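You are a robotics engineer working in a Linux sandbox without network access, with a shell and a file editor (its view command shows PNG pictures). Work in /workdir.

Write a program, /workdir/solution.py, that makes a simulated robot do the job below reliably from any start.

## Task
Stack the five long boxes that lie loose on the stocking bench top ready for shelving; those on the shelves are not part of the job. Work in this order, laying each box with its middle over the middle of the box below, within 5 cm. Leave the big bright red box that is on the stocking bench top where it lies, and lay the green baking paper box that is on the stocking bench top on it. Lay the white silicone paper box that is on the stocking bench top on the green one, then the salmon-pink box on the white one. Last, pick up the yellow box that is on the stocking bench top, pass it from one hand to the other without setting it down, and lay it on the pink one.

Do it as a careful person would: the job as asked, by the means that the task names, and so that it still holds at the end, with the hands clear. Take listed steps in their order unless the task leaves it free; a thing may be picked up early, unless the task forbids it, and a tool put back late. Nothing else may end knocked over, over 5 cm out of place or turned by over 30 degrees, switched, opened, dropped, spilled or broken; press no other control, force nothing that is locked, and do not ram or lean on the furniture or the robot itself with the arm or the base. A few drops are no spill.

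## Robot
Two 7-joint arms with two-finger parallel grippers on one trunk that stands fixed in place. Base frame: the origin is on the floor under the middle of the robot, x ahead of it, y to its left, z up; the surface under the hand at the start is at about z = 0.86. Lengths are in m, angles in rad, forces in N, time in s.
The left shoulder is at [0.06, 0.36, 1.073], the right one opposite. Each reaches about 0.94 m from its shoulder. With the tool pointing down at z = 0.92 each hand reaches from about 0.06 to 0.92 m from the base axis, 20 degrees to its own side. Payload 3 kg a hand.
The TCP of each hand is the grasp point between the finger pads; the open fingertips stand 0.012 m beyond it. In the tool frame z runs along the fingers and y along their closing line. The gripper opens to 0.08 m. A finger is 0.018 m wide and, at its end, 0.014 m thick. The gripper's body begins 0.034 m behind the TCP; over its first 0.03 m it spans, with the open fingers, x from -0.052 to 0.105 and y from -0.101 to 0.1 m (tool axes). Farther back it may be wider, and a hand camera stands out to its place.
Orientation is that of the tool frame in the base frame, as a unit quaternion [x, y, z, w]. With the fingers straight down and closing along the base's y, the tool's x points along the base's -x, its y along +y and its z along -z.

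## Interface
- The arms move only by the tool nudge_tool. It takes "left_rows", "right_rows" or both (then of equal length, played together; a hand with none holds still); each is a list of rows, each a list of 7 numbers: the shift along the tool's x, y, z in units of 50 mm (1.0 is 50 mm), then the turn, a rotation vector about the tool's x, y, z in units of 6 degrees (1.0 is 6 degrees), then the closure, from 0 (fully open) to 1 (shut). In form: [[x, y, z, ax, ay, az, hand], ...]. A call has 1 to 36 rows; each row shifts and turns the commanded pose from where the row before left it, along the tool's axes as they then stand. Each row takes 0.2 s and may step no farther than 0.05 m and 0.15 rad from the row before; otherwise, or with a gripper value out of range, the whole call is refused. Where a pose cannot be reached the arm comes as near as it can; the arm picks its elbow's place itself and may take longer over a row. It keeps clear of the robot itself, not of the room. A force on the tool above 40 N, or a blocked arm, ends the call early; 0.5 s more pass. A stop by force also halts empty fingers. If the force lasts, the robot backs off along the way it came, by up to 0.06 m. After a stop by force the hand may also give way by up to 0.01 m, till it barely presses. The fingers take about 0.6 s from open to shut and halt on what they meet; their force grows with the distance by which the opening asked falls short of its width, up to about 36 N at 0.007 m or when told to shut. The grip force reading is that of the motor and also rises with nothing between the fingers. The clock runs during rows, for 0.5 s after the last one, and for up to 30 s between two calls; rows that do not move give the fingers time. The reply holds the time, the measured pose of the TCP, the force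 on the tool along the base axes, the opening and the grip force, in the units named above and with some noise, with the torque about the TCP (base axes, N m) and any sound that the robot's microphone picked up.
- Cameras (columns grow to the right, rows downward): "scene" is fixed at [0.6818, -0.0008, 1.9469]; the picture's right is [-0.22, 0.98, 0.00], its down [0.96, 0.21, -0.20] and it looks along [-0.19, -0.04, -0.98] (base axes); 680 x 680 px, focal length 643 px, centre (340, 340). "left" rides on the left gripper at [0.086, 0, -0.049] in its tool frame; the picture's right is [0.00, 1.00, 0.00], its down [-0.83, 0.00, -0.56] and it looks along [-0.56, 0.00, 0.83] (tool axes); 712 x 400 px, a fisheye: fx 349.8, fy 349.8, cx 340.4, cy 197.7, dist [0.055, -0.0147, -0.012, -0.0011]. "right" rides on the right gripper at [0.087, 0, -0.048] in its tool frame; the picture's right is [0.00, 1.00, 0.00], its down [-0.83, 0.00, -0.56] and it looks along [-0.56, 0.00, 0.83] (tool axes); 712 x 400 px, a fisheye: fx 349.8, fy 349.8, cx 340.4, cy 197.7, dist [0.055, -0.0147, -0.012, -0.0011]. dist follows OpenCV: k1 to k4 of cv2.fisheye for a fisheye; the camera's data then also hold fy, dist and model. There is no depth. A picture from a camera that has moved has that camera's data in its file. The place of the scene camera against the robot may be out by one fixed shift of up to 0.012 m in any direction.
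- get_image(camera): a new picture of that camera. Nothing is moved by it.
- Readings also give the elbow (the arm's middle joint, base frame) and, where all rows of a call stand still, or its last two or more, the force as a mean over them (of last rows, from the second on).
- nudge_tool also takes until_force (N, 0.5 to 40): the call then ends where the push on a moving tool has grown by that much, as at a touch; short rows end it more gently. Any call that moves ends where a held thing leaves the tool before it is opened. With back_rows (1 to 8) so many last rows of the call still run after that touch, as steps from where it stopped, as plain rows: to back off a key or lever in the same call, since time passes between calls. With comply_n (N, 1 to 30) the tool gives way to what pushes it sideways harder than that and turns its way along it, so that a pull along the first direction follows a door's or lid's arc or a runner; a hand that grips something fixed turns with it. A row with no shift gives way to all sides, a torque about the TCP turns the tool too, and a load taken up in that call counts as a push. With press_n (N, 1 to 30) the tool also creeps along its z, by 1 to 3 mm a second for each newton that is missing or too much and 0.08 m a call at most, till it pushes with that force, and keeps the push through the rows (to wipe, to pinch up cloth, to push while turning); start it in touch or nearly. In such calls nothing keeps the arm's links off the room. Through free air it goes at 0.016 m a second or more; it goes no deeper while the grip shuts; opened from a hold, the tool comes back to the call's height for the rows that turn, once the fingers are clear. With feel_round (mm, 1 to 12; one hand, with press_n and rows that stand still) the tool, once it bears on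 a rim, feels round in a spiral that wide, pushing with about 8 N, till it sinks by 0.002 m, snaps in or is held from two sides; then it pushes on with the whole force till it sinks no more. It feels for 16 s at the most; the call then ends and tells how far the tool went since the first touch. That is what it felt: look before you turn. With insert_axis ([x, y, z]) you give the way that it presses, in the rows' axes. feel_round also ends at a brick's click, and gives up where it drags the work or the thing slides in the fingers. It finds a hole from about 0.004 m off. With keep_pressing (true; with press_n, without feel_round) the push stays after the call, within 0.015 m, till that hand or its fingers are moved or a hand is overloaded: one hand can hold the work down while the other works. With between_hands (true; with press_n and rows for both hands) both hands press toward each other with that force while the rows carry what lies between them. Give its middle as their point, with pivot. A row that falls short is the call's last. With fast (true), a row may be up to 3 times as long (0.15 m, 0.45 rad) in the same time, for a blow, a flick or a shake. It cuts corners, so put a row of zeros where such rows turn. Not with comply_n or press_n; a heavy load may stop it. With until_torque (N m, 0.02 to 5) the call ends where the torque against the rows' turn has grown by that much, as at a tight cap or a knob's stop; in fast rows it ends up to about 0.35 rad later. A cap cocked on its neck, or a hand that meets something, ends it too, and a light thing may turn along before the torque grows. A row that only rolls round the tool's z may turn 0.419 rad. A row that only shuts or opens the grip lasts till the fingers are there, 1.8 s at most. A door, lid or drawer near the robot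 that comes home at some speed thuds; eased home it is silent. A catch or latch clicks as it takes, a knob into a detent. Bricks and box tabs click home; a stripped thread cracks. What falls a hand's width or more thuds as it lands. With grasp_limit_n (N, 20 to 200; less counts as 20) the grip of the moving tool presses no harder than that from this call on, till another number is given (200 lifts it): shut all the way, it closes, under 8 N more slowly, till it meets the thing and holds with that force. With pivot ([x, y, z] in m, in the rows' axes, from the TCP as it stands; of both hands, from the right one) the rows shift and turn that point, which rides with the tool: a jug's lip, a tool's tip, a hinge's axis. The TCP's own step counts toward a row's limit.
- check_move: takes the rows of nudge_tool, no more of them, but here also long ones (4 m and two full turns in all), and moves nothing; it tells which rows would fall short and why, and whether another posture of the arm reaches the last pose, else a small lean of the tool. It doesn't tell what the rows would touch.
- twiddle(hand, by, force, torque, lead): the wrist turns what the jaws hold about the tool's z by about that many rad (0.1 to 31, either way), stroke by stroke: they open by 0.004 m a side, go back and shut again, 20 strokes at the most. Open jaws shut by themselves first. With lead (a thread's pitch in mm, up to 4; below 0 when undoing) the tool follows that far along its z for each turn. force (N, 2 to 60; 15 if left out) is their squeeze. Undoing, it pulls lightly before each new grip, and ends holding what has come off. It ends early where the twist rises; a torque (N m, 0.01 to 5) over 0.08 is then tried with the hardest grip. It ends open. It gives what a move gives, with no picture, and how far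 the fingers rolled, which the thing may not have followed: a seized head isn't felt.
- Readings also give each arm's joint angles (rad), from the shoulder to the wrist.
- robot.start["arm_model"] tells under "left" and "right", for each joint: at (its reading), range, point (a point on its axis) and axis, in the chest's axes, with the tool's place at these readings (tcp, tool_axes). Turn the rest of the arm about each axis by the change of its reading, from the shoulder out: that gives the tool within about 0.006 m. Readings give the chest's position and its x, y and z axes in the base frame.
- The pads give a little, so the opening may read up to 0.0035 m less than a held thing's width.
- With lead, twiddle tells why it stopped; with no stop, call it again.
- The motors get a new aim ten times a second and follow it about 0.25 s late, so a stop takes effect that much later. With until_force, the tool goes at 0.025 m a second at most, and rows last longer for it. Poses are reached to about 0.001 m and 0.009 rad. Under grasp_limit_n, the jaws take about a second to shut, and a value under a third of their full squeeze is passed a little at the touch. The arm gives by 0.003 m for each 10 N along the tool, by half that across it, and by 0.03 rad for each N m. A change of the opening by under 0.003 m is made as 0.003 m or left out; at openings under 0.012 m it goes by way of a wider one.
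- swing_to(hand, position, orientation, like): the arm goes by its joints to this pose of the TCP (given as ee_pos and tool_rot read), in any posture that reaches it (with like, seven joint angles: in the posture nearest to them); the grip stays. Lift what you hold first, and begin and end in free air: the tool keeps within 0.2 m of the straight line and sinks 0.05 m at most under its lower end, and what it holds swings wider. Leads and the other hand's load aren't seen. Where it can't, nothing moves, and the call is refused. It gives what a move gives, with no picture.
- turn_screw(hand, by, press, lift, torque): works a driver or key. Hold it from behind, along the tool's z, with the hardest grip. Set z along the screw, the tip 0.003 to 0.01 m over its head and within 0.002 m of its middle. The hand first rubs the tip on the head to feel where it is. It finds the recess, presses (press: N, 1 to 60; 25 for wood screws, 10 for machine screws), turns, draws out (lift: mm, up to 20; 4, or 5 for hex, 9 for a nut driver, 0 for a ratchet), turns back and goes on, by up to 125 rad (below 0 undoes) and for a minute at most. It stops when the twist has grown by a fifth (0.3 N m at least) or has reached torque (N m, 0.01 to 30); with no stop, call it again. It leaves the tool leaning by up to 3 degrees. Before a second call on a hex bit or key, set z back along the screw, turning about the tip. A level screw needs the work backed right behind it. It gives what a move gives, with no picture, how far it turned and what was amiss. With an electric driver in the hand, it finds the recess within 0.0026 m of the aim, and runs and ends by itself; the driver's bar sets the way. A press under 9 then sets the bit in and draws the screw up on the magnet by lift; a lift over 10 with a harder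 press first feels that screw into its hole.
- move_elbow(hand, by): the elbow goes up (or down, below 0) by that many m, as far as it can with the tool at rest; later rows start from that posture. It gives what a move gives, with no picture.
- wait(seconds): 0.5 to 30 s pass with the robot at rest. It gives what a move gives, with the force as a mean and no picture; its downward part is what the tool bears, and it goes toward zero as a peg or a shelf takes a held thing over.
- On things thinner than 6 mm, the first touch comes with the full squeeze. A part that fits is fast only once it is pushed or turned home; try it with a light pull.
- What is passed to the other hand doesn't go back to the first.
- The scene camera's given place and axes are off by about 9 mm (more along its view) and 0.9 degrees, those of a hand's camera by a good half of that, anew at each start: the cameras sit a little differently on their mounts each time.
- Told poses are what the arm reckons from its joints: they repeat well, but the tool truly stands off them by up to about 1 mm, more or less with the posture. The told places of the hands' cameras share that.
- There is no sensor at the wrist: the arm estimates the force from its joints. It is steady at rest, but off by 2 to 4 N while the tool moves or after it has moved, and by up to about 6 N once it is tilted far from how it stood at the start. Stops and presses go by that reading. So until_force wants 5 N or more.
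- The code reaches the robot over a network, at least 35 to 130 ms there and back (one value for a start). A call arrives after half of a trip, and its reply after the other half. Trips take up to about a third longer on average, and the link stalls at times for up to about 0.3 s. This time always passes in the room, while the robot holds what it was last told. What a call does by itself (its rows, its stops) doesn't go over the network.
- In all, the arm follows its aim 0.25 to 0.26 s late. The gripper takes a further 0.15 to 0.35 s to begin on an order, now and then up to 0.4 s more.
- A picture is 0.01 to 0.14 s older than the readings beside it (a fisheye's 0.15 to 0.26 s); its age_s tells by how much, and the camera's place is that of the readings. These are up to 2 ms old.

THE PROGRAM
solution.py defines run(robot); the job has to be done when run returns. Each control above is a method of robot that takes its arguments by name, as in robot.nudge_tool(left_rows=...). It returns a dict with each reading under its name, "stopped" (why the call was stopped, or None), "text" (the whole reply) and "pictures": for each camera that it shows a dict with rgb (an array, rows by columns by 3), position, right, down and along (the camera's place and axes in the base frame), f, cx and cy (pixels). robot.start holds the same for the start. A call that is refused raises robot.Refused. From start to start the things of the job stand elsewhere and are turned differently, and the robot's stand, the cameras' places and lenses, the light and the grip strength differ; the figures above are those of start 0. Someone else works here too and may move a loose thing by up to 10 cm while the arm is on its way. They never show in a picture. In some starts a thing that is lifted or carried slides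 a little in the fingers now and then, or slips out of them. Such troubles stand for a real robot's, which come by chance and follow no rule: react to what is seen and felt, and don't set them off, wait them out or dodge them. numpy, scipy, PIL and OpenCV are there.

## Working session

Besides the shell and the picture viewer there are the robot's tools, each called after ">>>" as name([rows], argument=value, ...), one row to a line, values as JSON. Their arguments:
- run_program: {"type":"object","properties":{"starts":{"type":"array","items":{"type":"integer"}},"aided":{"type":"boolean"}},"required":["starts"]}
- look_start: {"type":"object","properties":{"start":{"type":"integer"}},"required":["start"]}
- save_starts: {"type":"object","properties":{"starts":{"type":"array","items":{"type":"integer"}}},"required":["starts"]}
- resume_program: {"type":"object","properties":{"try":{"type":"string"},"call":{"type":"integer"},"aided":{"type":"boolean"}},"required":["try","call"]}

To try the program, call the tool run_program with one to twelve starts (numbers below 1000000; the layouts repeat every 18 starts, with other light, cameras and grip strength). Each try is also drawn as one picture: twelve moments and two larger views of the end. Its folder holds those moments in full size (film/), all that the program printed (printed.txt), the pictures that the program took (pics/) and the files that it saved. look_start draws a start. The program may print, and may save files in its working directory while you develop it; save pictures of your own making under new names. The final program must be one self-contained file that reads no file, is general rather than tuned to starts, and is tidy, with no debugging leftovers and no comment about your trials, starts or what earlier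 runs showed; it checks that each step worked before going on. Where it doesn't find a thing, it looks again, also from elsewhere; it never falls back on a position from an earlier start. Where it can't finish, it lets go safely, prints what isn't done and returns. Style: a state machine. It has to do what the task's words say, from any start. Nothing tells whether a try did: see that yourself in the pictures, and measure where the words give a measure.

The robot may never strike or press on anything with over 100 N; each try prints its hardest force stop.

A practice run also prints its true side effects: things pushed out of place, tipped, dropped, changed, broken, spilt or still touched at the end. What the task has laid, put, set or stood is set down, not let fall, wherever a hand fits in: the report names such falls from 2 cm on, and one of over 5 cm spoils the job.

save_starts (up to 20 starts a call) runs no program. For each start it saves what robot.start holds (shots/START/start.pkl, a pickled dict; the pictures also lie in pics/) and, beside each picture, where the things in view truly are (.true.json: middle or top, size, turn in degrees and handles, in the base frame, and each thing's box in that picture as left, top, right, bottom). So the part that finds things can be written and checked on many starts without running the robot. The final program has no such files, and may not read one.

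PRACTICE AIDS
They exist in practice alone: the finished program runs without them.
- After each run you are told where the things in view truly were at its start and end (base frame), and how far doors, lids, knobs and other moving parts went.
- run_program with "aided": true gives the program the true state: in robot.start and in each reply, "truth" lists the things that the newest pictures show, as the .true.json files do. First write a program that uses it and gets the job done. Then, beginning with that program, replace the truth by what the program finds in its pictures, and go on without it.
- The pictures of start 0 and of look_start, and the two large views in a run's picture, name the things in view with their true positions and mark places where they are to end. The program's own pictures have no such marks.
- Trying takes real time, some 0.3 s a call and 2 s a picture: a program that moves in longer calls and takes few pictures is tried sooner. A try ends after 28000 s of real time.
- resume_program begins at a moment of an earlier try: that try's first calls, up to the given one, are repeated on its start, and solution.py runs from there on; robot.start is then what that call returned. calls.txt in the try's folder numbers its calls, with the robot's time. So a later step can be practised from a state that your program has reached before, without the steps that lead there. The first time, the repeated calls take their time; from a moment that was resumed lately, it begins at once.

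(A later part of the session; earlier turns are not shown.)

View /workdir/dev/a.png

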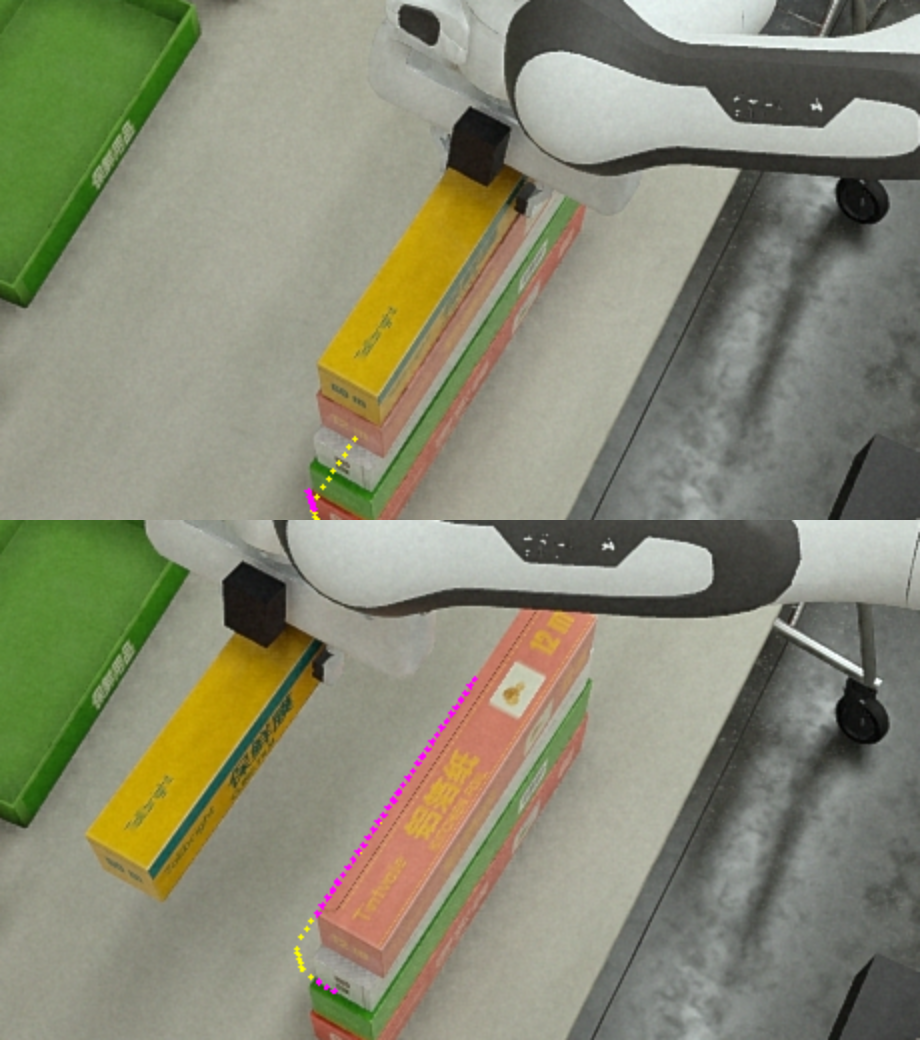

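```bash
cd /workdir; wc -l src/*.py; cat dev/build.sh; cat src/a_head.py src/b_vision.py
```

```text
  151 src/a_head.py
  419 src/b_vision.py
  220 src/c_body.py
  374 src/d_plan.py
  504 src/e_job.py
   67 src/z_dev.py
 1735 total
#!/bin/bash
cd /workdir; cat src/[a-e]_*.py > dev/clean.py
if [ "$1" = clean ]; then cp dev/clean.py solution.py; else cat dev/clean.py src/z_dev.py | sed "s/^_INJECT = 0/_INJECT = ${1:-0}/" > solution.py; fi
python3 -m py_compile solution.py && wc -l solution.py
"""Stack five long boxes on the stocking bench with a two-armed robot.

The boxes are found by fitting their known shapes to the pictures. A state machine moves one
box at a time, checks each step, and plans the next one from what it sees.
"""
from contextlib import suppress
from dataclasses import dataclass, replace
from enum import Enum, auto
from itertools import product

import cv2
import numpy as np
from scipy.spatial.transform import Rotation

BENCH_Z = 0.86
ORDER = ("red", "green", "white", "pink", "yellow")
SIZES = {  # length, and side of the square end
    "red": (0.370, 0.062),
    "green": (0.360, 0.058),
    "white": (0.345, 0.050),
    "pink": (0.320, 0.055),
    "yellow": (0.315, 0.050),
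}
HANDS = {"right": -1, "left": 1}  # the sign of y on the hand's own side
UP = np.array([0.0, 0.0, 1.0])
DEG = np.pi / 180


# ---------------------------------------------------------------- geometry

def turn(vector):
    return Rotation.from_rotvec(vector).as_matrix()


def wrap(angle, period=2 * np.pi):
    return (angle + period / 2) % period - period / 2


def ramp(value, zero, one):
    return np.clip((value - zero) / (one - zero), 0.0, 1.0)


def grid(*ranges):
    """All combinations of the given coordinates, one to a row."""
    return np.stack(np.meshgrid(*ranges, indexing="ij"), -1).reshape(-1, len(ranges))


@dataclass(frozen=True, eq=False)
class Frame:
    """A place and three axes. `a @ b` puts b, given in a's axes, where a is given."""
    centre: np.ndarray
    axes: np.ndarray

    @property
    def yaw(self):
        return np.arctan2(self.axes[1, 0], self.axes[0, 0])

    def world(self, points):
        return self.centre + points @ self.axes.T

    def local(self, points):
        return (points - self.centre) @ self.axes

    def __matmul__(self, other):
        return replace(other, centre=self.world(other.centre), axes=self.axes @ other.axes)

    def inverse(self):
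        return Frame(-self.centre @ self.axes, self.axes.T)

    def moved(self, shift):
        return replace(self, centre=self.centre + shift)

    def shifted(self, step):
        """Moved by a shift and a rotation vector, both in its own axes."""
        return replace(self, centre=self.world(np.asarray(step[:3])), axes=self.axes @ turn(step[3:]))

    def near(self, other, distance, angle):
        return (np.linalg.norm(self.centre - other.centre) < distance
                and Rotation.from_matrix(self.axes.T @ other.axes).magnitude() < angle)


@dataclass(frozen=True, eq=False)
class Box(Frame):
    """A box's middle and its axes: along it, across it and up."""
    name: str

    @classmethod
    def flat(cls, name, xy, yaw, foot=BENCH_Z):
        return cls(np.array([xy[0], xy[1], foot + SIZES[name][1] / 2]), turn(yaw * UP), name)

    @property
    def half(self):
        length, side = SIZES[self.name]
        return np.array([length, side, side]) / 2

    @property
    def slope(self):
        return np.arccos(min(1.0, self.axes[2, 2]))

    @property
    def top(self):
        return self.centre[2] + self.half[2]

    @property
    def foot(self):
        return self.centre[2] - self.half[2]

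    def reversed(self):
        return self.shifted([0, 0, 0, 0, 0, np.pi])

    def corners(self):
        return self.world(grid([-1, 1], [-1, 1], [-1, 1]) * self.half)

    def underside(self):
        return self.world(grid(np.linspace(-1, 1, 13), [-1, 0, 1], [-1]) * self.half)

    def beside(self, points):
        """How far the points lie outside the box's outline, seen from above."""
        flat = (points[..., :2] - self.centre[:2]) @ turn(self.yaw * UP)[:2, :2]
        over = np.abs(flat) - self.half[:2]
        return np.linalg.norm(np.maximum(over, 0), axis=-1) + np.minimum(over.max(-1), 0)

    def above(self, points):
        """How far the points lie over the top face."""
        along = np.clip(self.local(points)[..., 0], -self.half[0], self.half[0])
        return points[..., 2] - self.top - along * self.axes[2, 0]

    def hides(self, eye, points, margin):
        """Which of the points the box, grown by the margin, hides from the eye."""
        start = self.local(eye)
        rays = self.local(points) - start + 1e-9
        low, high = (-self.half - margin - start) / rays, (self.half + margin - start) / rays
        enter, leave = np.minimum(low, high).max(-1), np.maximum(low, high).min(-1)
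        return (enter < leave) & (enter < 1) & (leave > 0)

    def carrying(self, name):
        """Where that box belongs on this one."""
        return Box.flat(name, self.centre, self.yaw, self.top)

    def bears(self, other):
        """Whether the other box rests on this one, in any way."""
        return other.centre[2] > self.centre[2] + 0.012 and self.beside(other.underside()).min() < -0.005

    def bears_squarely(self, other):
        along, across, _ = self.local(other.centre)
        return (abs(other.foot - self.top) < 0.012 and other.slope < 4 * DEG and abs(along) < 0.03
                and abs(across) < 0.014 and abs(wrap(other.yaw - self.yaw, np.pi)) < 10 * DEG)


class Setback(Exception):
    """A step did not work out."""


# ---------------------------------------------------------------- seeing

# How far a box may be from its guess: along, across, up, roll, pitch, yaw. Zero holds it fixed.
LYING = np.array([0.02, 0.02, 0.0, 0.0, 0.0, 5 * DEG])
LEVEL = np.array([0.02, 0.02, 0.015, 0.0, 0.0, 5 * DEG])
ANYHOW = np.array([0.02, 0.02, 0.02, 0.0, 5 * DEG, 5 * DEG])
HELD = np.array([0.02, 0.005, 0.01, 0.0, 5 * DEG, 1.5 * DEG])
# How far a camera may be from its told place and axes.
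SCENE_MOUNT = np.array([0.012, 0.012, 0.018, 0.9 * DEG, 0.9 * DEG, 0.9 * DEG])
HAND_MOUNT = np.array([0.004, 0.004, 0.006, 0.5 * DEG, 0.5 * DEG, 0.5 * DEG])
# The mix of red, green and blue in which a box's outline stands out.
EDGE_MIX = {"red": (1, -1, 0), "green": (-0.5, 1, -0.5), "white": (-0.3, 0, 1.3),
            "pink": (1, -1, 0), "yellow": (0.3, 0.7, -1)}


def sample(image, pixels):
    """The image's values at pixel coordinates, which come in an array of any shape."""
    flat = pixels.reshape(-1, 2).astype(np.float32) - 0.5
    padded = np.zeros((-(-max(len(flat), 1) // 1000) * 1000, 2), np.float32)
    padded[:len(flat)] = flat
    values = cv2.remap(image, padded.reshape(-1, 1000, 2), None, cv2.INTER_LINEAR,
                       borderMode=cv2.BORDER_REPLICATE)
    values = values.reshape(-1, *image.shape[2:])[:len(flat)]
    return values.reshape(pixels.shape[:-1] + image.shape[2:])


class Camera:
    """What is learnt about a camera: its error of place and axes, and the bench's colour in it."""

    def __init__(self, name):
        self.slack = SCENE_MOUNT if name == "scene" else HAND_MOUNT
        self.error = np.zeros(6)
        self.bench = None


class View:
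    """One picture, with the balls that stand for the robot's parts as they were at the time."""

    def __init__(self, camera, picture, balls):
        self.camera, self.lens, self.balls = camera, picture, balls
        self.told = Frame(np.asarray(picture["position"]),
                          np.column_stack([picture["right"], picture["down"], picture["along"]]))
        rgb = np.asarray(picture["rgb"], np.float32)
        self.size = np.array(rgb.shape[1::-1])
        smooth = cv2.GaussianBlur(rgb, (0, 0), 1.2)
        self._learn_bench(smooth)
        self.rgb = cv2.GaussianBlur(rgb, (0, 0), 0.7) / camera.bench
        self.tone = np.log((smooth + 8) / (camera.bench + 8))

    def _learn_bench(self, image):
        """Take the commonest pale colour in the bench's plane as the bench's own."""
        points = grid(np.arange(0.45, 0.87, 0.012), np.arange(-0.55, 0.5, 0.012), [BENCH_Z])
        colours = sample(image, self.project(points[self.shows(points)]))
        pale = colours[(colours.min(1) > 0.65 * colours.max(1)) & (colours.max(1) > 90)]
        if len(pale) > 150 and len(pale) > 0.35 * len(colours):
            self.camera.bench = np.median(pale, 0)
        elif self.camera.bench is None:
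            self.camera.bench = np.percentile(image.reshape(-1, 3), 70, axis=0)

    def frame(self):
        true = self.told.shifted(self.camera.error)
        return true.centre, true.axes

    def project(self, points):
        eye, axes = self.frame()
        rays = (points - eye) @ axes
        lens = self.lens
        if lens.get("model") == "fisheye":
            radius = np.hypot(rays[..., 0], rays[..., 1]) + 1e-12
            angle = np.minimum(np.arctan2(radius, rays[..., 2]), 1.3)
            scale = angle * np.polyval([*lens["dist"][::-1], 1], angle ** 2) / radius
        else:
            scale = 1 / np.maximum(rays[..., 2], 1e-6)
        focal = [lens["f"], lens.get("fy", lens["f"])]
        return rays[..., :2] * scale[..., None] * focal + [lens["cx"], lens["cy"]]

    def shows(self, points, boxes=()):
        """Which of the points are in the picture, hidden neither by the robot nor by the boxes."""
        eye, axes = self.frame()
        pixels = self.project(points)
        far = np.linalg.norm(points - eye, axis=-1)
        rays = (points - eye) / far[..., None]
        seen = ((pixels > 3) & (pixels < self.size - 3)).all(-1) & (rays @ axes[:, 2] > 0.5)
        for *centre, radius in self.balls:
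            depth = rays @ (centre - eye)
            off = np.sum((centre - eye) ** 2) - depth ** 2
            seen &= ~((off < radius ** 2) & (depth > 0) & (depth - radius < far))
        for box in boxes:
            seen &= ~box.hides(eye, points, 0.004)
        return seen

    def likeness(self, name, points):
        """How much the picture at the points looks like that box, or like the bench: 0 to 1."""
        red, green, blue = np.moveaxis(sample(self.tone, self.project(points)), -1, 0)
        warm, lemon = red - green, green - blue
        hue, strength = np.arctan2(lemon, warm) / DEG, np.hypot(warm, lemon)
        if name == "red":
            return ramp(warm, 0.04, 0.14) * ramp(hue, 26, 16) * ramp(red, -0.45, -0.25)
        if name == "pink":
            return (ramp(warm, 0.03, 0.09) * ramp(warm, 0.85, 0.6) * ramp(red, -0.25, -0.05)
                    * ramp(warm / (strength + 1e-6), 0.15, 0.3))
        if name == "green":
            return ramp(-warm, 0.04, 0.12) * ramp(lemon, 0.0, 0.06)
        if name == "yellow":
            return ramp(lemon, 0.03, 0.12) * ramp(np.abs(hue - 80), 24, 17) * ramp(red, -0.45, -0.25)
        if name == "white":
            return ramp(blue, 0.0, 0.18) * ramp(blue - red, 0.01, 0.06) * ramp(strength, 0.25, 0.17)
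        if name == "card":
            return ramp(strength, 0.18, 0.28) * ramp(np.abs(hue - 62), 16, 10) * ramp(red, -0.05, -0.15)
        if name == "glare":
            return ramp(green, 0.1, 0.2) * ramp(strength, 0.25, 0.17)
        return ramp(strength, 0.13, 0.08) * ramp(green, -0.5, -0.35) * ramp(blue - red, 0.07, 0.04)

    def colour_share(self, box, others=()):
        """The share of the box's top face that shows its colour; None if too little can be judged."""
        face = box.world(grid(np.linspace(-0.95, 0.95, 30), np.linspace(-0.7, 0.7, 5), [1]) * box.half)
        seen = face[self.shows(face, others)]
        like = self.likeness(box.name, seen)
        judged = np.sum(like + (1 - like) * (1 - self.likeness("glare", seen)))
        return like.sum() / judged if judged > 0.2 * len(face) else None


def search(view, guess, radius, swing, others=(), count=1):
    """The best matches for a box at the guess's height, within a radius and a turn of the guess.

    Each comes with a score: the share of its top face that shows its colour, less what speaks
    against it. Glare, white print and the shade of a higher box speak neither for nor against.
    """
    cell = 0.004 if radius < 0.3 else 0.005
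    pad = int(0.24 / cell)
    steps = np.arange(-int(radius / cell) - pad, int(radius / cell) + pad + 1) * cell
    points = grid(guess.centre[0] + steps, guess.centre[1] + steps, [guess.top])
    seen = view.shows(points, others)
    like, unlike = np.zeros((2, len(points)), np.float32)
    like[seen] = view.likeness(guess.name, points[seen])
    unlike[seen] = (1 - like[seen]) * (1 - view.likeness("glare", points[seen]))
    for other in others:
        if other.top > guess.top + 0.02:
            unlike[other.beside(points) < 0.04] = 0
    like, unlike = like.reshape(len(steps), -1), unlike.reshape(len(steps), -1)
    eye = view.frame()[0]

    def patch(corners):
        mask = np.zeros((2 * pad + 1, 2 * pad + 1), np.uint8)
        pixels = ((corners[:, :2] - guess.centre[:2]) / cell + pad)[:, ::-1]
        cv2.fillConvexPoly(mask, cv2.convexHull(np.int32(pixels * 16)), 1, shift=4)
        return mask

    def grown(mask, cells):
        return cv2.dilate(mask, np.ones((2 * cells + 1, 2 * cells + 1), np.uint8)).astype(np.float32)

    yaws = guess.yaw + np.linspace(-swing, swing, 2 * round(swing / (3 * DEG)) + 1)
    scores = []
    for yaw in yaws:
        corners = Box.flat(guess.name, guess.centre, yaw, guess.foot).corners()
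        outline = patch(eye + (corners - eye) * ((eye[2] - guess.top) / (eye[2] - corners[:, 2:])))
        face, ring = grown(patch(corners), 0), grown(outline, 5) - grown(outline, 1)
        scores.append((cv2.matchTemplate(like, face - 2.0 * ring, cv2.TM_CCORR)
                       - cv2.matchTemplate(unlike, 0.6 * face, cv2.TM_CCORR)) / face.sum())
    scores = np.reshape(scores, (len(yaws), -1))
    best_yaws, scores = yaws[scores.argmax(0)], scores.max(0)
    places = guess.centre[:2] + grid(steps[pad:-pad], steps[pad:-pad])
    scores -= 0.03 * np.linalg.norm(places - guess.centre[:2], axis=1) / radius
    matches = []
    for _ in range(count):
        best = scores.argmax()
        matches.append((Box.flat(guess.name, places[best], best_yaws[best], guess.foot), float(scores[best])))
        scores[matches[-1][0].beside(places) < 0.02] = -np.inf
    return matches


@dataclass
class Outline:
    """Points of a box's edges (in its own axes) and where one view shows them."""
    view: View
    name: str
    points: np.ndarray
    pixels: np.ndarray
    normals: np.ndarray  # outward, scaled so that a misfit of 1 is as large as the noise
    sought: np.ndarray  # all the points that were looked for

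    def misfit(self, box):
        return np.sum((self.view.project(box.world(self.points)) - self.pixels) * self.normals, -1)


def edge_points(view, box, others):
    """Points on the box's visible outline: their pixels, outward normals, pixels per metre and noise.

    The white box's sides are as grey as the bench, so the rim of its top face stands in. A face
    that is seen at a grazing angle may not show its colour, so the outline lies anywhere on it.
    """
    half = box.half
    eye = box.local(view.frame()[0])
    rows = []
    for (along, first, second), a, b in product(((0, 1, 2), (1, 0, 2), (2, 0, 1)), (-1, 1), (-1, 1)):
        heights = a * eye[first] - half[first], b * eye[second] - half[second]
        on_top = second == 2 and b == 1 and heights[1] > 0
        if not (on_top if box.name == "white" else (heights[0] > 0) != (heights[1] > 0)):
            continue
        across, sign, height = (first, a, heights[1]) if heights[1] > 0 else (second, b, heights[0])
        edge = np.zeros((int(half[along] / 0.0035), 3))
        edge[:, along] = np.linspace(-1, 1, len(edge)) * (half[along] - 0.007)
        edge[:, first], edge[:, second] = a * half[first], b * half[second]
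        slant = height / np.linalg.norm(edge - eye, axis=1)
        grazing = (slant < 0.15) & (across == 2)
        edge[grazing, across] = 0.0
        rows += [[*point, *np.eye(3)[along], *(sign * np.eye(3)[across]), blur]
                 for point, blur in zip(edge, grazing * slant * half[across])]
    rows = np.reshape(rows, (-1, 10))
    points, tangents, outwards, blurs = np.hsplit(rows[view.shows(box.world(rows[:, :3]), others)], (3, 6, 9))
    pixels = view.project(box.world(points))
    tangent = view.project(box.world(points + 1e-4 * tangents)) - pixels
    normals = tangent[:, ::-1] * [1, -1] / np.linalg.norm(tangent, axis=1, keepdims=True)
    outward = view.project(box.world(points + 1e-4 * outwards)) - pixels
    normals *= np.sign(np.sum(normals * outward, 1))[:, None]
    scale = view.lens["f"] / np.linalg.norm(points - eye, axis=1)
    return points, pixels, normals, scale, 0.6 + (0.0003 + 0.6 * blurs[:, 0]) * scale


def trace(view, box, reach, others=()):
    """Look for the box's outline in the view, up to `reach` metres from where it should be."""
    points, pixels, normals, scale, noise = edge_points(view, box, others)
    step = np.clip(reach * scale / 12, 0.25, 4.0)
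    offsets = np.arange(-13, 14) * step[:, None]
    spread = np.maximum(step, 1.0)[:, None, None]
    image = view.rgb @ np.float32(EDGE_MIX[box.name])
    centres = pixels[:, None] + offsets[..., None] * normals[:, None]
    drop = np.zeros(offsets.shape)
    for sideways, depth in product((-1.5, 0, 1.5), (0.7, 1.7)):
        line = centres + sideways * (normals[:, ::-1] * [1, -1])[:, None]
        across = depth * spread * normals[:, None]
        drop += (sample(image, line - across) - sample(image, line + across)) / 6
    rows, peak = np.arange(len(points)), drop[:, 1:-1].argmax(1) + 1
    before, at, after = drop[rows, peak - 1], drop[rows, peak], drop[rows, peak + 1]
    shift = offsets[rows, peak] + step * (after - before) / np.maximum(4 * at - 2 * before - 2 * after, 1e-6)
    found = (at > 0.05) & (at >= before) & (at >= after)
    pixels = pixels + shift[:, None] * normals
    normals = normals / noise[:, None]
    return Outline(view, box.name, points[found], pixels[found], normals[found], points)


def adjust(guesses, outlines, slack, cameras=(), start=None, tolerance=1.0):
    """The boxes that fit the outlines best; the given cameras' errors are fitted with them."""
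    names = list(guesses)
    sigma = np.concatenate([slack] * len(names) + [camera.slack for camera in cameras])

    def unpack(x):
        parts = (x * sigma).reshape(-1, 6)
        for camera, error in zip(cameras, parts[len(names):]):
            camera.error = error
        return {name: guesses[name].shifted(part) for name, part in zip(names, parts)}

    def misfits(x):
        boxes = unpack(x)
        return np.concatenate([outline.misfit(boxes[outline.name]) for outline in outlines])

    x = np.zeros(len(sigma)) if start is None else start
    for widening in (16, 8, 4, 2, 1, 1) if start is None else (2, 1, 1):
        misfit = misfits(x)
        slopes = np.zeros((len(misfit), len(x)))
        for i in np.flatnonzero(sigma):
            slopes[:, i] = (misfits(x + 1e-3 * np.eye(len(x))[i]) - misfit) / 1e-3
        weights = 0.3 / (1 + (misfit / (tolerance * widening)) ** 2) / tolerance ** 2
        x = x - np.linalg.solve(slopes.T * weights @ slopes + np.eye(len(x)), slopes.T * weights @ misfit + x)
    return unpack(x), x


@dataclass
class Fit:
    """A box fitted to pictures, and how well they bear it out."""
    box: Box
    outlines: list
    sides: int      # points of the long edges that were found where the box puts them
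    ends: int       # the same for the edges of its ends
    support: float  # the share of such points among those looked for, the ends weighing more


def fit(guess, views, slack, others=(), reaches=(0.010, 0.005, 0.003)):
    """Fit a box to its outline in the views, starting from a guess."""
    box, x = guess, np.zeros(6)
    for reach in reaches:
        outlines = [trace(view, box, reach, others) for view in views]
        boxes, x = adjust({guess.name: guess}, outlines, slack, start=x, tolerance=reach / 0.003)
        box = boxes[guess.name]

    def tally(points):
        on_end = np.abs(points[:, 0]) > box.half[0] - 1e-6
        return np.array([np.sum(~on_end), np.sum(on_end)])

    found, sought = np.zeros((2, 2), int)
    for outline in outlines:
        found += tally(outline.points[np.abs(outline.misfit(box)) < 2.2])
        sought += tally(outline.sought)
    return Fit(box, outlines, *found, found @ [1, 4] / max(1, sought @ [1, 4]))


def find(view, guess, radius, swing, slack, others=(), more_views=()):
    """Search a view for a box and fit it. Returns the fit and its merit, or None and 0."""
    best, best_merit = None, 0.0
    for match, score in search(view, guess, radius, swing, others, 3 if radius > 0.3 else 1):
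        if score > 0.15:
            found = fit(match, [view, *more_views], slack, others)
            merit = score * found.support ** 2
            if found.support > 0.5 and found.sides > 30 and merit > best_merit:
                best, best_merit = found, merit
    return best, best_merit


def fit_held(guess, tcp, view):
    """How a held box has sunk and tipped in the fingers, from the picture of that hand's camera."""
    image = view.rgb @ np.float32(EDGE_MIX[guess.name])

    def slid(aside, sink, tip):
        hinge = Frame(tcp, guess.axes)
        return hinge.shifted([0, aside, -sink, 0, tip, 0]) @ hinge.inverse() @ guess

    def merit(move):
        """The share of the outline that is borne out; of two that are alike, the smaller move wins."""
        _, pixels, normals, scale, _ = edge_points(view, slid(*move), ())
        across = 0.0015 * scale[:, None] * normals
        drop = sample(image, pixels - across) - sample(image, pixels + across)
        return np.clip(drop / 0.1, -0.4, 1).sum() / (len(drop) + 6) - 6 * abs(move[1]) - 0.5 * abs(move[2])

    moves = product((-0.0025, 0, 0.0025), np.arange(-0.006, 0.022, 0.003), np.arange(-14, 15, 2) * DEG)
    return fit(slid(*max(moves, key=merit)), [view], HELD, reaches=(0.002, 0.0015))


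CARTON_TOP = BENCH_Z + 0.175  # the tips of an open carton's flaps
CARTON_OVERHANG = 0.05        # how far those stand out over its walls


class Bench:
    """A map of the bench top: where it is bare, and where other things than the boxes stand."""
    CELL = 0.005
    XS, YS = np.arange(0.15, 1.2, CELL), np.arange(-0.95, 0.9, CELL)

    def __init__(self, view, boxes):
        self.eye = view.frame()[0]
        points = grid(self.XS, self.YS, [BENCH_Z])
        seen = self._image(view.shows(points))
        plain = view.likeness("bench", points) > 0.5
        pale = plain | (view.likeness("glare", points) > 0.5) | (view.likeness("white", points) > 0.5)
        boxed = self._image(np.any([box.hides(self.eye, points, 0.018) for box in boxes], axis=0))
        bare = self._opened(self._image(plain) & seen)
        top = self._extent(bare | boxed, seen)
        free = top & (1 - self._opened(1 - (bare | boxed)))
        clutter = self._opened(self._image(~pale) & seen & top & (1 - boxed))
        self.to_edge, self.to_taken, self.to_clutter = map(self._distances, (top, free, 1 - clutter))
        rim, foot = (self._cardboard(view, boxes, height, top) for height in (CARTON_TOP, BENCH_Z))
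        self.carton = self._bounds(view, rim & (self._distances(1 - foot) < CARTON_OVERHANG))

    def _image(self, mask):
        return np.uint8(mask).reshape(len(self.XS), -1)

    @staticmethod
    def _opened(mask):
        return cv2.morphologyEx(mask, cv2.MORPH_OPEN, np.ones((3, 3), np.uint8))

    def _distances(self, mask):
        """How far each cell of the mask is from the nearest one outside it."""
        return np.minimum(cv2.distanceTransform(np.uint8(mask), cv2.DIST_L2, 5) * self.CELL, 1.0)

    def _extent(self, bench, seen):
        """All that lies beyond the bench's near edge and its right end."""
        votes = np.where(seen, 2.0 * bench - 1, -0.2)[self.XS < 0.8][:, self.YS < 0.3]
        totals = votes[::-1, ::-1].cumsum(0).cumsum(1)[::-1, ::-1]
        near, right = np.unravel_index(totals.argmax(), totals.shape)
        top = np.zeros_like(seen)
        top[max(near, 1):, max(right, 1):] = 1
        return top

    def _cardboard(self, view, boxes, height, top):
        """The outline of the largest thing of brown card, as it shows in the plane at that height."""
        points = grid(self.XS, self.YS, [height])
        brown = (view.likeness("card", points) > 0.5) & view.shows(points)
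        for box in boxes:
            brown &= ~box.hides(self.eye, self._on_bench(points), 0.008)
        brown = cv2.morphologyEx(self._opened(self._image(brown) & top), cv2.MORPH_CLOSE, np.ones((3, 3), np.uint8))
        filled = np.zeros_like(brown)
        contours = cv2.findContours(brown, cv2.RETR_EXTERNAL, cv2.CHAIN_APPROX_SIMPLE)[0]
        for contour in sorted(contours, key=cv2.contourArea)[-1:]:
            cv2.fillConvexPoly(filled, cv2.convexHull(contour), 1)
        return filled

    def _bounds(self, view, carton):
        """The carton's near side and its two ends. An end that is out of view is taken to be far off."""
        rows, columns = np.nonzero(carton)
        if not len(rows):
            return self.XS[-1], 0.0, 0.0
        near, ends = self.XS[rows.min()], self.YS[[columns.min(), columns.max()]]
        past_ends = np.array([[near + 0.015, y, CARTON_TOP] for y in ends + [-0.025, 0.025]])
        return near, *(ends + ~view.shows(past_ends) * [-0.15, 0.35])

    def _on_bench(self, points):
        """Where the camera's rays through the points meet the bench."""
        return self.eye + (points - self.eye) * ((self.eye[2] - BENCH_Z) / (self.eye[2] - points[..., 2:]))

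    def _read(self, distances, points):
        return sample(distances, (points[..., 1::-1] - [self.YS[0], self.XS[0]]) / self.CELL + 0.5)

    def inland(self, points):
        """How far the points are from the edge of the bench."""
        return self._read(self.to_edge, points)

    def room(self, points):
        """How far the bench is bare around the points, the five boxes apart."""
        return self._read(self.to_taken, points)

    def cluttered(self, points):
        """Which of the points may lie in one of the other things on the bench."""
        return self._read(self.to_clutter, self._on_bench(points)) < 0.008

    def off_carton(self, points):
        """The least distance by which the points pass beside or over the open carton."""
        near, right, left = self.carton
        x, y, z = points.T
        return np.max([near - x, right - y, y - left, z - CARTON_TOP], axis=0).min()
```

```bash
cd /workdir; cat src/c_body.py
```

```text
# ---------------------------------------------------------------- the robot's body

FULL_OPENING = 0.08
GRIP_LIMIT = 20    # N; the cartons give way under a harder grip
ARM_LENGTH = 0.719   # from the shoulder to the wrist
WRIST_OFFSET = 0.088  # from the wrist to the tool's z axis
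HAND_LENGTH = 0.207  # from there to the TCP
DOWN = np.diag([1.0, -1.0, -1.0])


def other_hand(hand):
    return "left" if hand == "right" else "right"


def shoulder(hand):
    return np.array([0.06, HANDS[hand] * 0.36, 1.073])


def upright_tool(position, yaw):
    return Frame(np.array(position, float), turn(yaw * UP) @ DOWN)


def parking(hand):
    """Out of the scene camera's way, with the hand's camera looking across the bench."""
    return upright_tool([0.37, HANDS[hand] * 0.58, 1.2], HANDS[hand] * 90 * DEG)


def reach_left(hand, tool):
    """How much farther the arm could stretch."""
    x, y, z = tool.local(shoulder(hand))
    return ARM_LENGTH - np.hypot(np.hypot(x, y) - WRIST_OFFSET, z + HAND_LENGTH)


def within_reach(hand, tool, spare=0.008):
    """The pose, drawn level towards the shoulder as far as need be."""
    for _ in range(3):
        inward = (shoulder(hand) - tool.centre) * [1, 1, 0]
        tool = tool.moved(inward / np.linalg.norm(inward) * max(0.0, spare - reach_left(hand, tool)))
    return tool


def wrist_twist(hand, tool):
    """The tool's yaw at which the last joint is in the middle of its range, and the turn from it."""
    x, y, _ = tool.centre - shoulder(hand)
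    middle = np.arctan2(y, x) + HANDS[hand] * 135 * DEG
    return middle, wrap(tool.yaw - middle)


def hand_points(hand, tool, opening):
    """Points on the undersides of the fingers, the gripper, its camera, the wrist and the forearm."""
    fingers = [[x, side * (opening / 2 + thickness), z] for x, side, (thickness, z) in
               product((-0.01, 0.01), (-1, 1), ((0, 0.012), (0.014, 0.012), (0.02, -0.012), (0.027, -0.03)))]
    body = grid([-0.03, 0.03], np.linspace(-0.102, 0.102, 9), [-0.034])
    fittings = [[x, y, z] for (x, z), y in product(((-0.052, -0.047), (0.07, -0.04), (0.105, -0.04)), (-0.016, 0.016))]
    back = (shoulder(hand) - tool.centre) * [1, 1, 0]
    back /= np.linalg.norm(back)
    arm = grid(np.arange(0.04, 0.35, 0.05), [-0.08, -0.04, 0, 0.04, 0.08, 0.12])
    arm = (tool.world(np.array([0, 0, -HAND_LENGTH])) + arm[:, :1] * back
           + arm[:, 1:] * HANDS[hand] * np.cross(UP, back) + (0.15 * arm[:, :1] - 0.085) * UP)
    return np.vstack([tool.world(np.vstack([fingers, body, fittings])), arm])


def clearance(points, boxes):
    """The least distance by which the points pass beside or over the boxes."""
    return min((np.maximum(box.beside(points), box.above(points)).min() for box in boxes), default=1.0)


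def joint_frames(model, readings, hand):
    """A point on each joint's axis, and the axis, in the base frame."""
    axes, origin = np.array(readings["chest axes"]).T, np.array(readings["chest position"])
    frames = []
    for angle, rest, point, axis in zip(readings[f"{hand}_joint angles"], model["at"], model["point"], model["axis"]):
        frames.append((origin + axes @ point, axes @ axis))
        axes = axes @ turn((angle - rest) * np.array(axis))
        origin = frames[-1][0] - axes @ point
    return frames


def pose_numbers(hand, tool):
    """Place, yaw and lean. The yaw is unwrapped so that no straight blend passes the joint's stop."""
    yaw = sum(wrist_twist(hand, tool))
    lean = Rotation.from_matrix(upright_tool(tool.centre, yaw).axes.T @ tool.axes).as_rotvec()
    return np.r_[tool.centre, yaw, lean]


def numbers_pose(numbers):
    return upright_tool(numbers[:3], numbers[3]).shifted([0, 0, 0, *numbers[4:]])


def still_rows(*closures):
    return [[0.0] * 6 + [closure] for closure in closures]


class Arms:
    """The robot's controls, by poses instead of rows."""

    def __init__(self, robot):
        self.robot = robot
        self.readings = robot.start
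        self.models = robot.start["arm_model"]
        self.cameras = {name: Camera(name) for name in ("scene", *HANDS)}
        self.aims = {hand: self.tool(hand) for hand in HANDS}
        self.closure = dict.fromkeys(HANDS, 0.0)

    def tool(self, hand):
        return Frame(np.array(self.readings[f"{hand}_ee_pos"]),
                     Rotation.from_quat(self.readings[f"{hand}_tool_rot"]).as_matrix())

    def opening(self, hand):
        return self.readings[f"{hand}_gripper_width"]

    def holds(self, hand, name):
        return (self.readings[f"{hand}_grasp_force"] > 6
                and abs(self.opening(hand) - SIZES[name][1] + 0.001) < 0.007)

    def look(self, camera):
        return self.view(camera, self.robot.get_image(camera=camera))

    def view(self, camera, reply):
        return View(self.cameras[camera], reply["pictures"][camera], self._balls(camera))

    def _balls(self, camera):
        """Balls (x, y, z, radius) that cover the parts of the robot that the camera may see."""
        balls = []

        def limb(start, end, radius):
            count = int(np.linalg.norm(end - start) / (0.6 * radius)) + 2
            balls.extend([*centre, radius] for centre in np.linspace(start, end, count))

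        for hand, side in HANDS.items():
            tool, finger = self.tool(hand), self.opening(hand) / 2 + 0.008
            parts = [([0, y * finger, 0.003], [0, y * (finger + 0.01), -0.035], 0.016) for y in (-1, 1)]
            if hand != camera:
                parts += [([0, -0.08, -0.065], [0, 0.08, -0.065], 0.045),
                          ([-0.035, 0, -0.05], [0.095, 0, -0.055], 0.028),
                          ([0, 0, -0.11], [0, 0, -0.26], 0.062),
                          ([0, 0, -0.13], [0, side * 0.06, -0.13], 0.05)]
                frames = joint_frames(self.models[hand], self.readings, hand)
                elbow, (wrist, hinge) = frames[3][0], frames[5]
                bulge = -side * 0.075 * hinge
                limb(shoulder(hand), elbow, 0.10)
                limb(elbow, (elbow + wrist) / 2, 0.09)
                limb((elbow + wrist + bulge) / 2, wrist + bulge, 0.075)
                limb(wrist + bulge, wrist, 0.07)
                limb(wrist, tool.world(np.array([0, 0, -HAND_LENGTH])), 0.07)
            for start, end, radius in parts:
                limb(*tool.world(np.array([start, end])), radius)
        return np.array(balls)

    def _nudge(self, rows_by_hand, **options):
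        rows = {f"{hand}_rows": rows for hand, rows in rows_by_hand.items()}
        try:
            self.readings = self.robot.nudge_tool(**rows, grasp_limit_n=GRIP_LIMIT, **options)
        except self.robot.Refused as refusal:
            raise Setback(f"a move was refused: {refusal}") from refusal
        return self.readings["stopped"]

    def set_opening(self, hand, opening):
        self.closure[hand] = 1 - opening / FULL_OPENING
        for _ in range(3):
            self._nudge({hand: still_rows(self.closure[hand], self.closure[hand])})
            if abs(self.opening(hand) - opening) < 0.004 or (not opening and self.readings[f"{hand}_grasp_force"] > 10):
                break

    def swap_grips(self, giver, taker):
        """Shut one hand, and open the other as soon as that is done: a carton is crushed by both grips."""
        self.closure.update({giver: 0.0, taker: 1.0})
        self._nudge({giver: still_rows(1.0, 0.0), taker: still_rows(1.0, 1.0)})

    def follow(self, hand, poses, step=0.045, **options):
        """Move through the poses, starting and ending gently. Returns why it stopped, or None."""
        pose = self.aims[hand]
        numbers = np.array([pose_numbers(hand, each) for each in (pose, *poses)])
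        legs = np.diff(numbers, axis=0)
        turning = np.abs(legs[:, 3]) + np.linalg.norm(legs[:, 4:], axis=1)
        spans = np.maximum(np.linalg.norm(legs[:, :3], axis=1) / step, turning / (3 * step)) + 1e-6
        marks = np.r_[0, np.cumsum(spans)]
        count = int(marks[-1]) + 3
        paces = np.minimum(np.minimum(np.arange(1, count + 1), np.arange(count, 0, -1)), 3)
        rows = []
        for mark in np.cumsum(paces) / paces.sum() * marks[-1]:
            after = numbers_pose(np.array([np.interp(mark, marks, column) for column in numbers.T]))
            change = pose.inverse() @ after
            rotation = Rotation.from_matrix(change.axes).as_rotvec()
            rows.append([*map(float, np.r_[change.centre / 0.05, rotation / (6 * DEG)]), self.closure[hand]])
            pose = after
        rows += still_rows(self.closure[hand])
        for first in range(0, len(rows), 36):
            stopped = self._nudge({hand: rows[first:first + 36]}, **options)
            if stopped:
                break
        on_aim = not stopped and self.tool(hand).near(pose, 0.004, 2 * DEG)
        self.aims[hand] = pose if on_aim else self.tool(hand)
        return stopped

    def move(self, hand, poses, step=0.045):
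        """Move through the poses in free air."""
        stopped = self.follow(hand, poses, step)
        if not stopped and not self.tool(hand).near(poses[-1], 0.005, 2 * DEG):
            stopped = self.follow(hand, poses[-1:], step)
        if stopped or not self.tool(hand).near(poses[-1], 0.012, 4 * DEG):
            raise Setback(f"the {hand} hand did not get there: {stopped or 'it fell short'}")

    def ease_to(self, hand, pose):
        """Move slowly to the pose, stopping at a touch. Returns whether the hand got there."""
        for step in (0.005, 0.002):
            if not self.follow(hand, [pose], step, until_force=9):
                break
        return self.tool(hand).near(pose, 0.005, 3 * DEG)

    def touch_down(self, hand, pose):
        """Sink till the hand or its load bears on something. Returns whether that was near the pose."""
        for _ in range(3):
            touched = self.follow(hand, [pose.moved(-0.022 * UP)], 0.003, until_force=6)
            height = self.tool(hand).centre[2] - pose.centre[2]
            if not touched or height < 0.005:
                break
        return bool(touched) and height < 0.02
```

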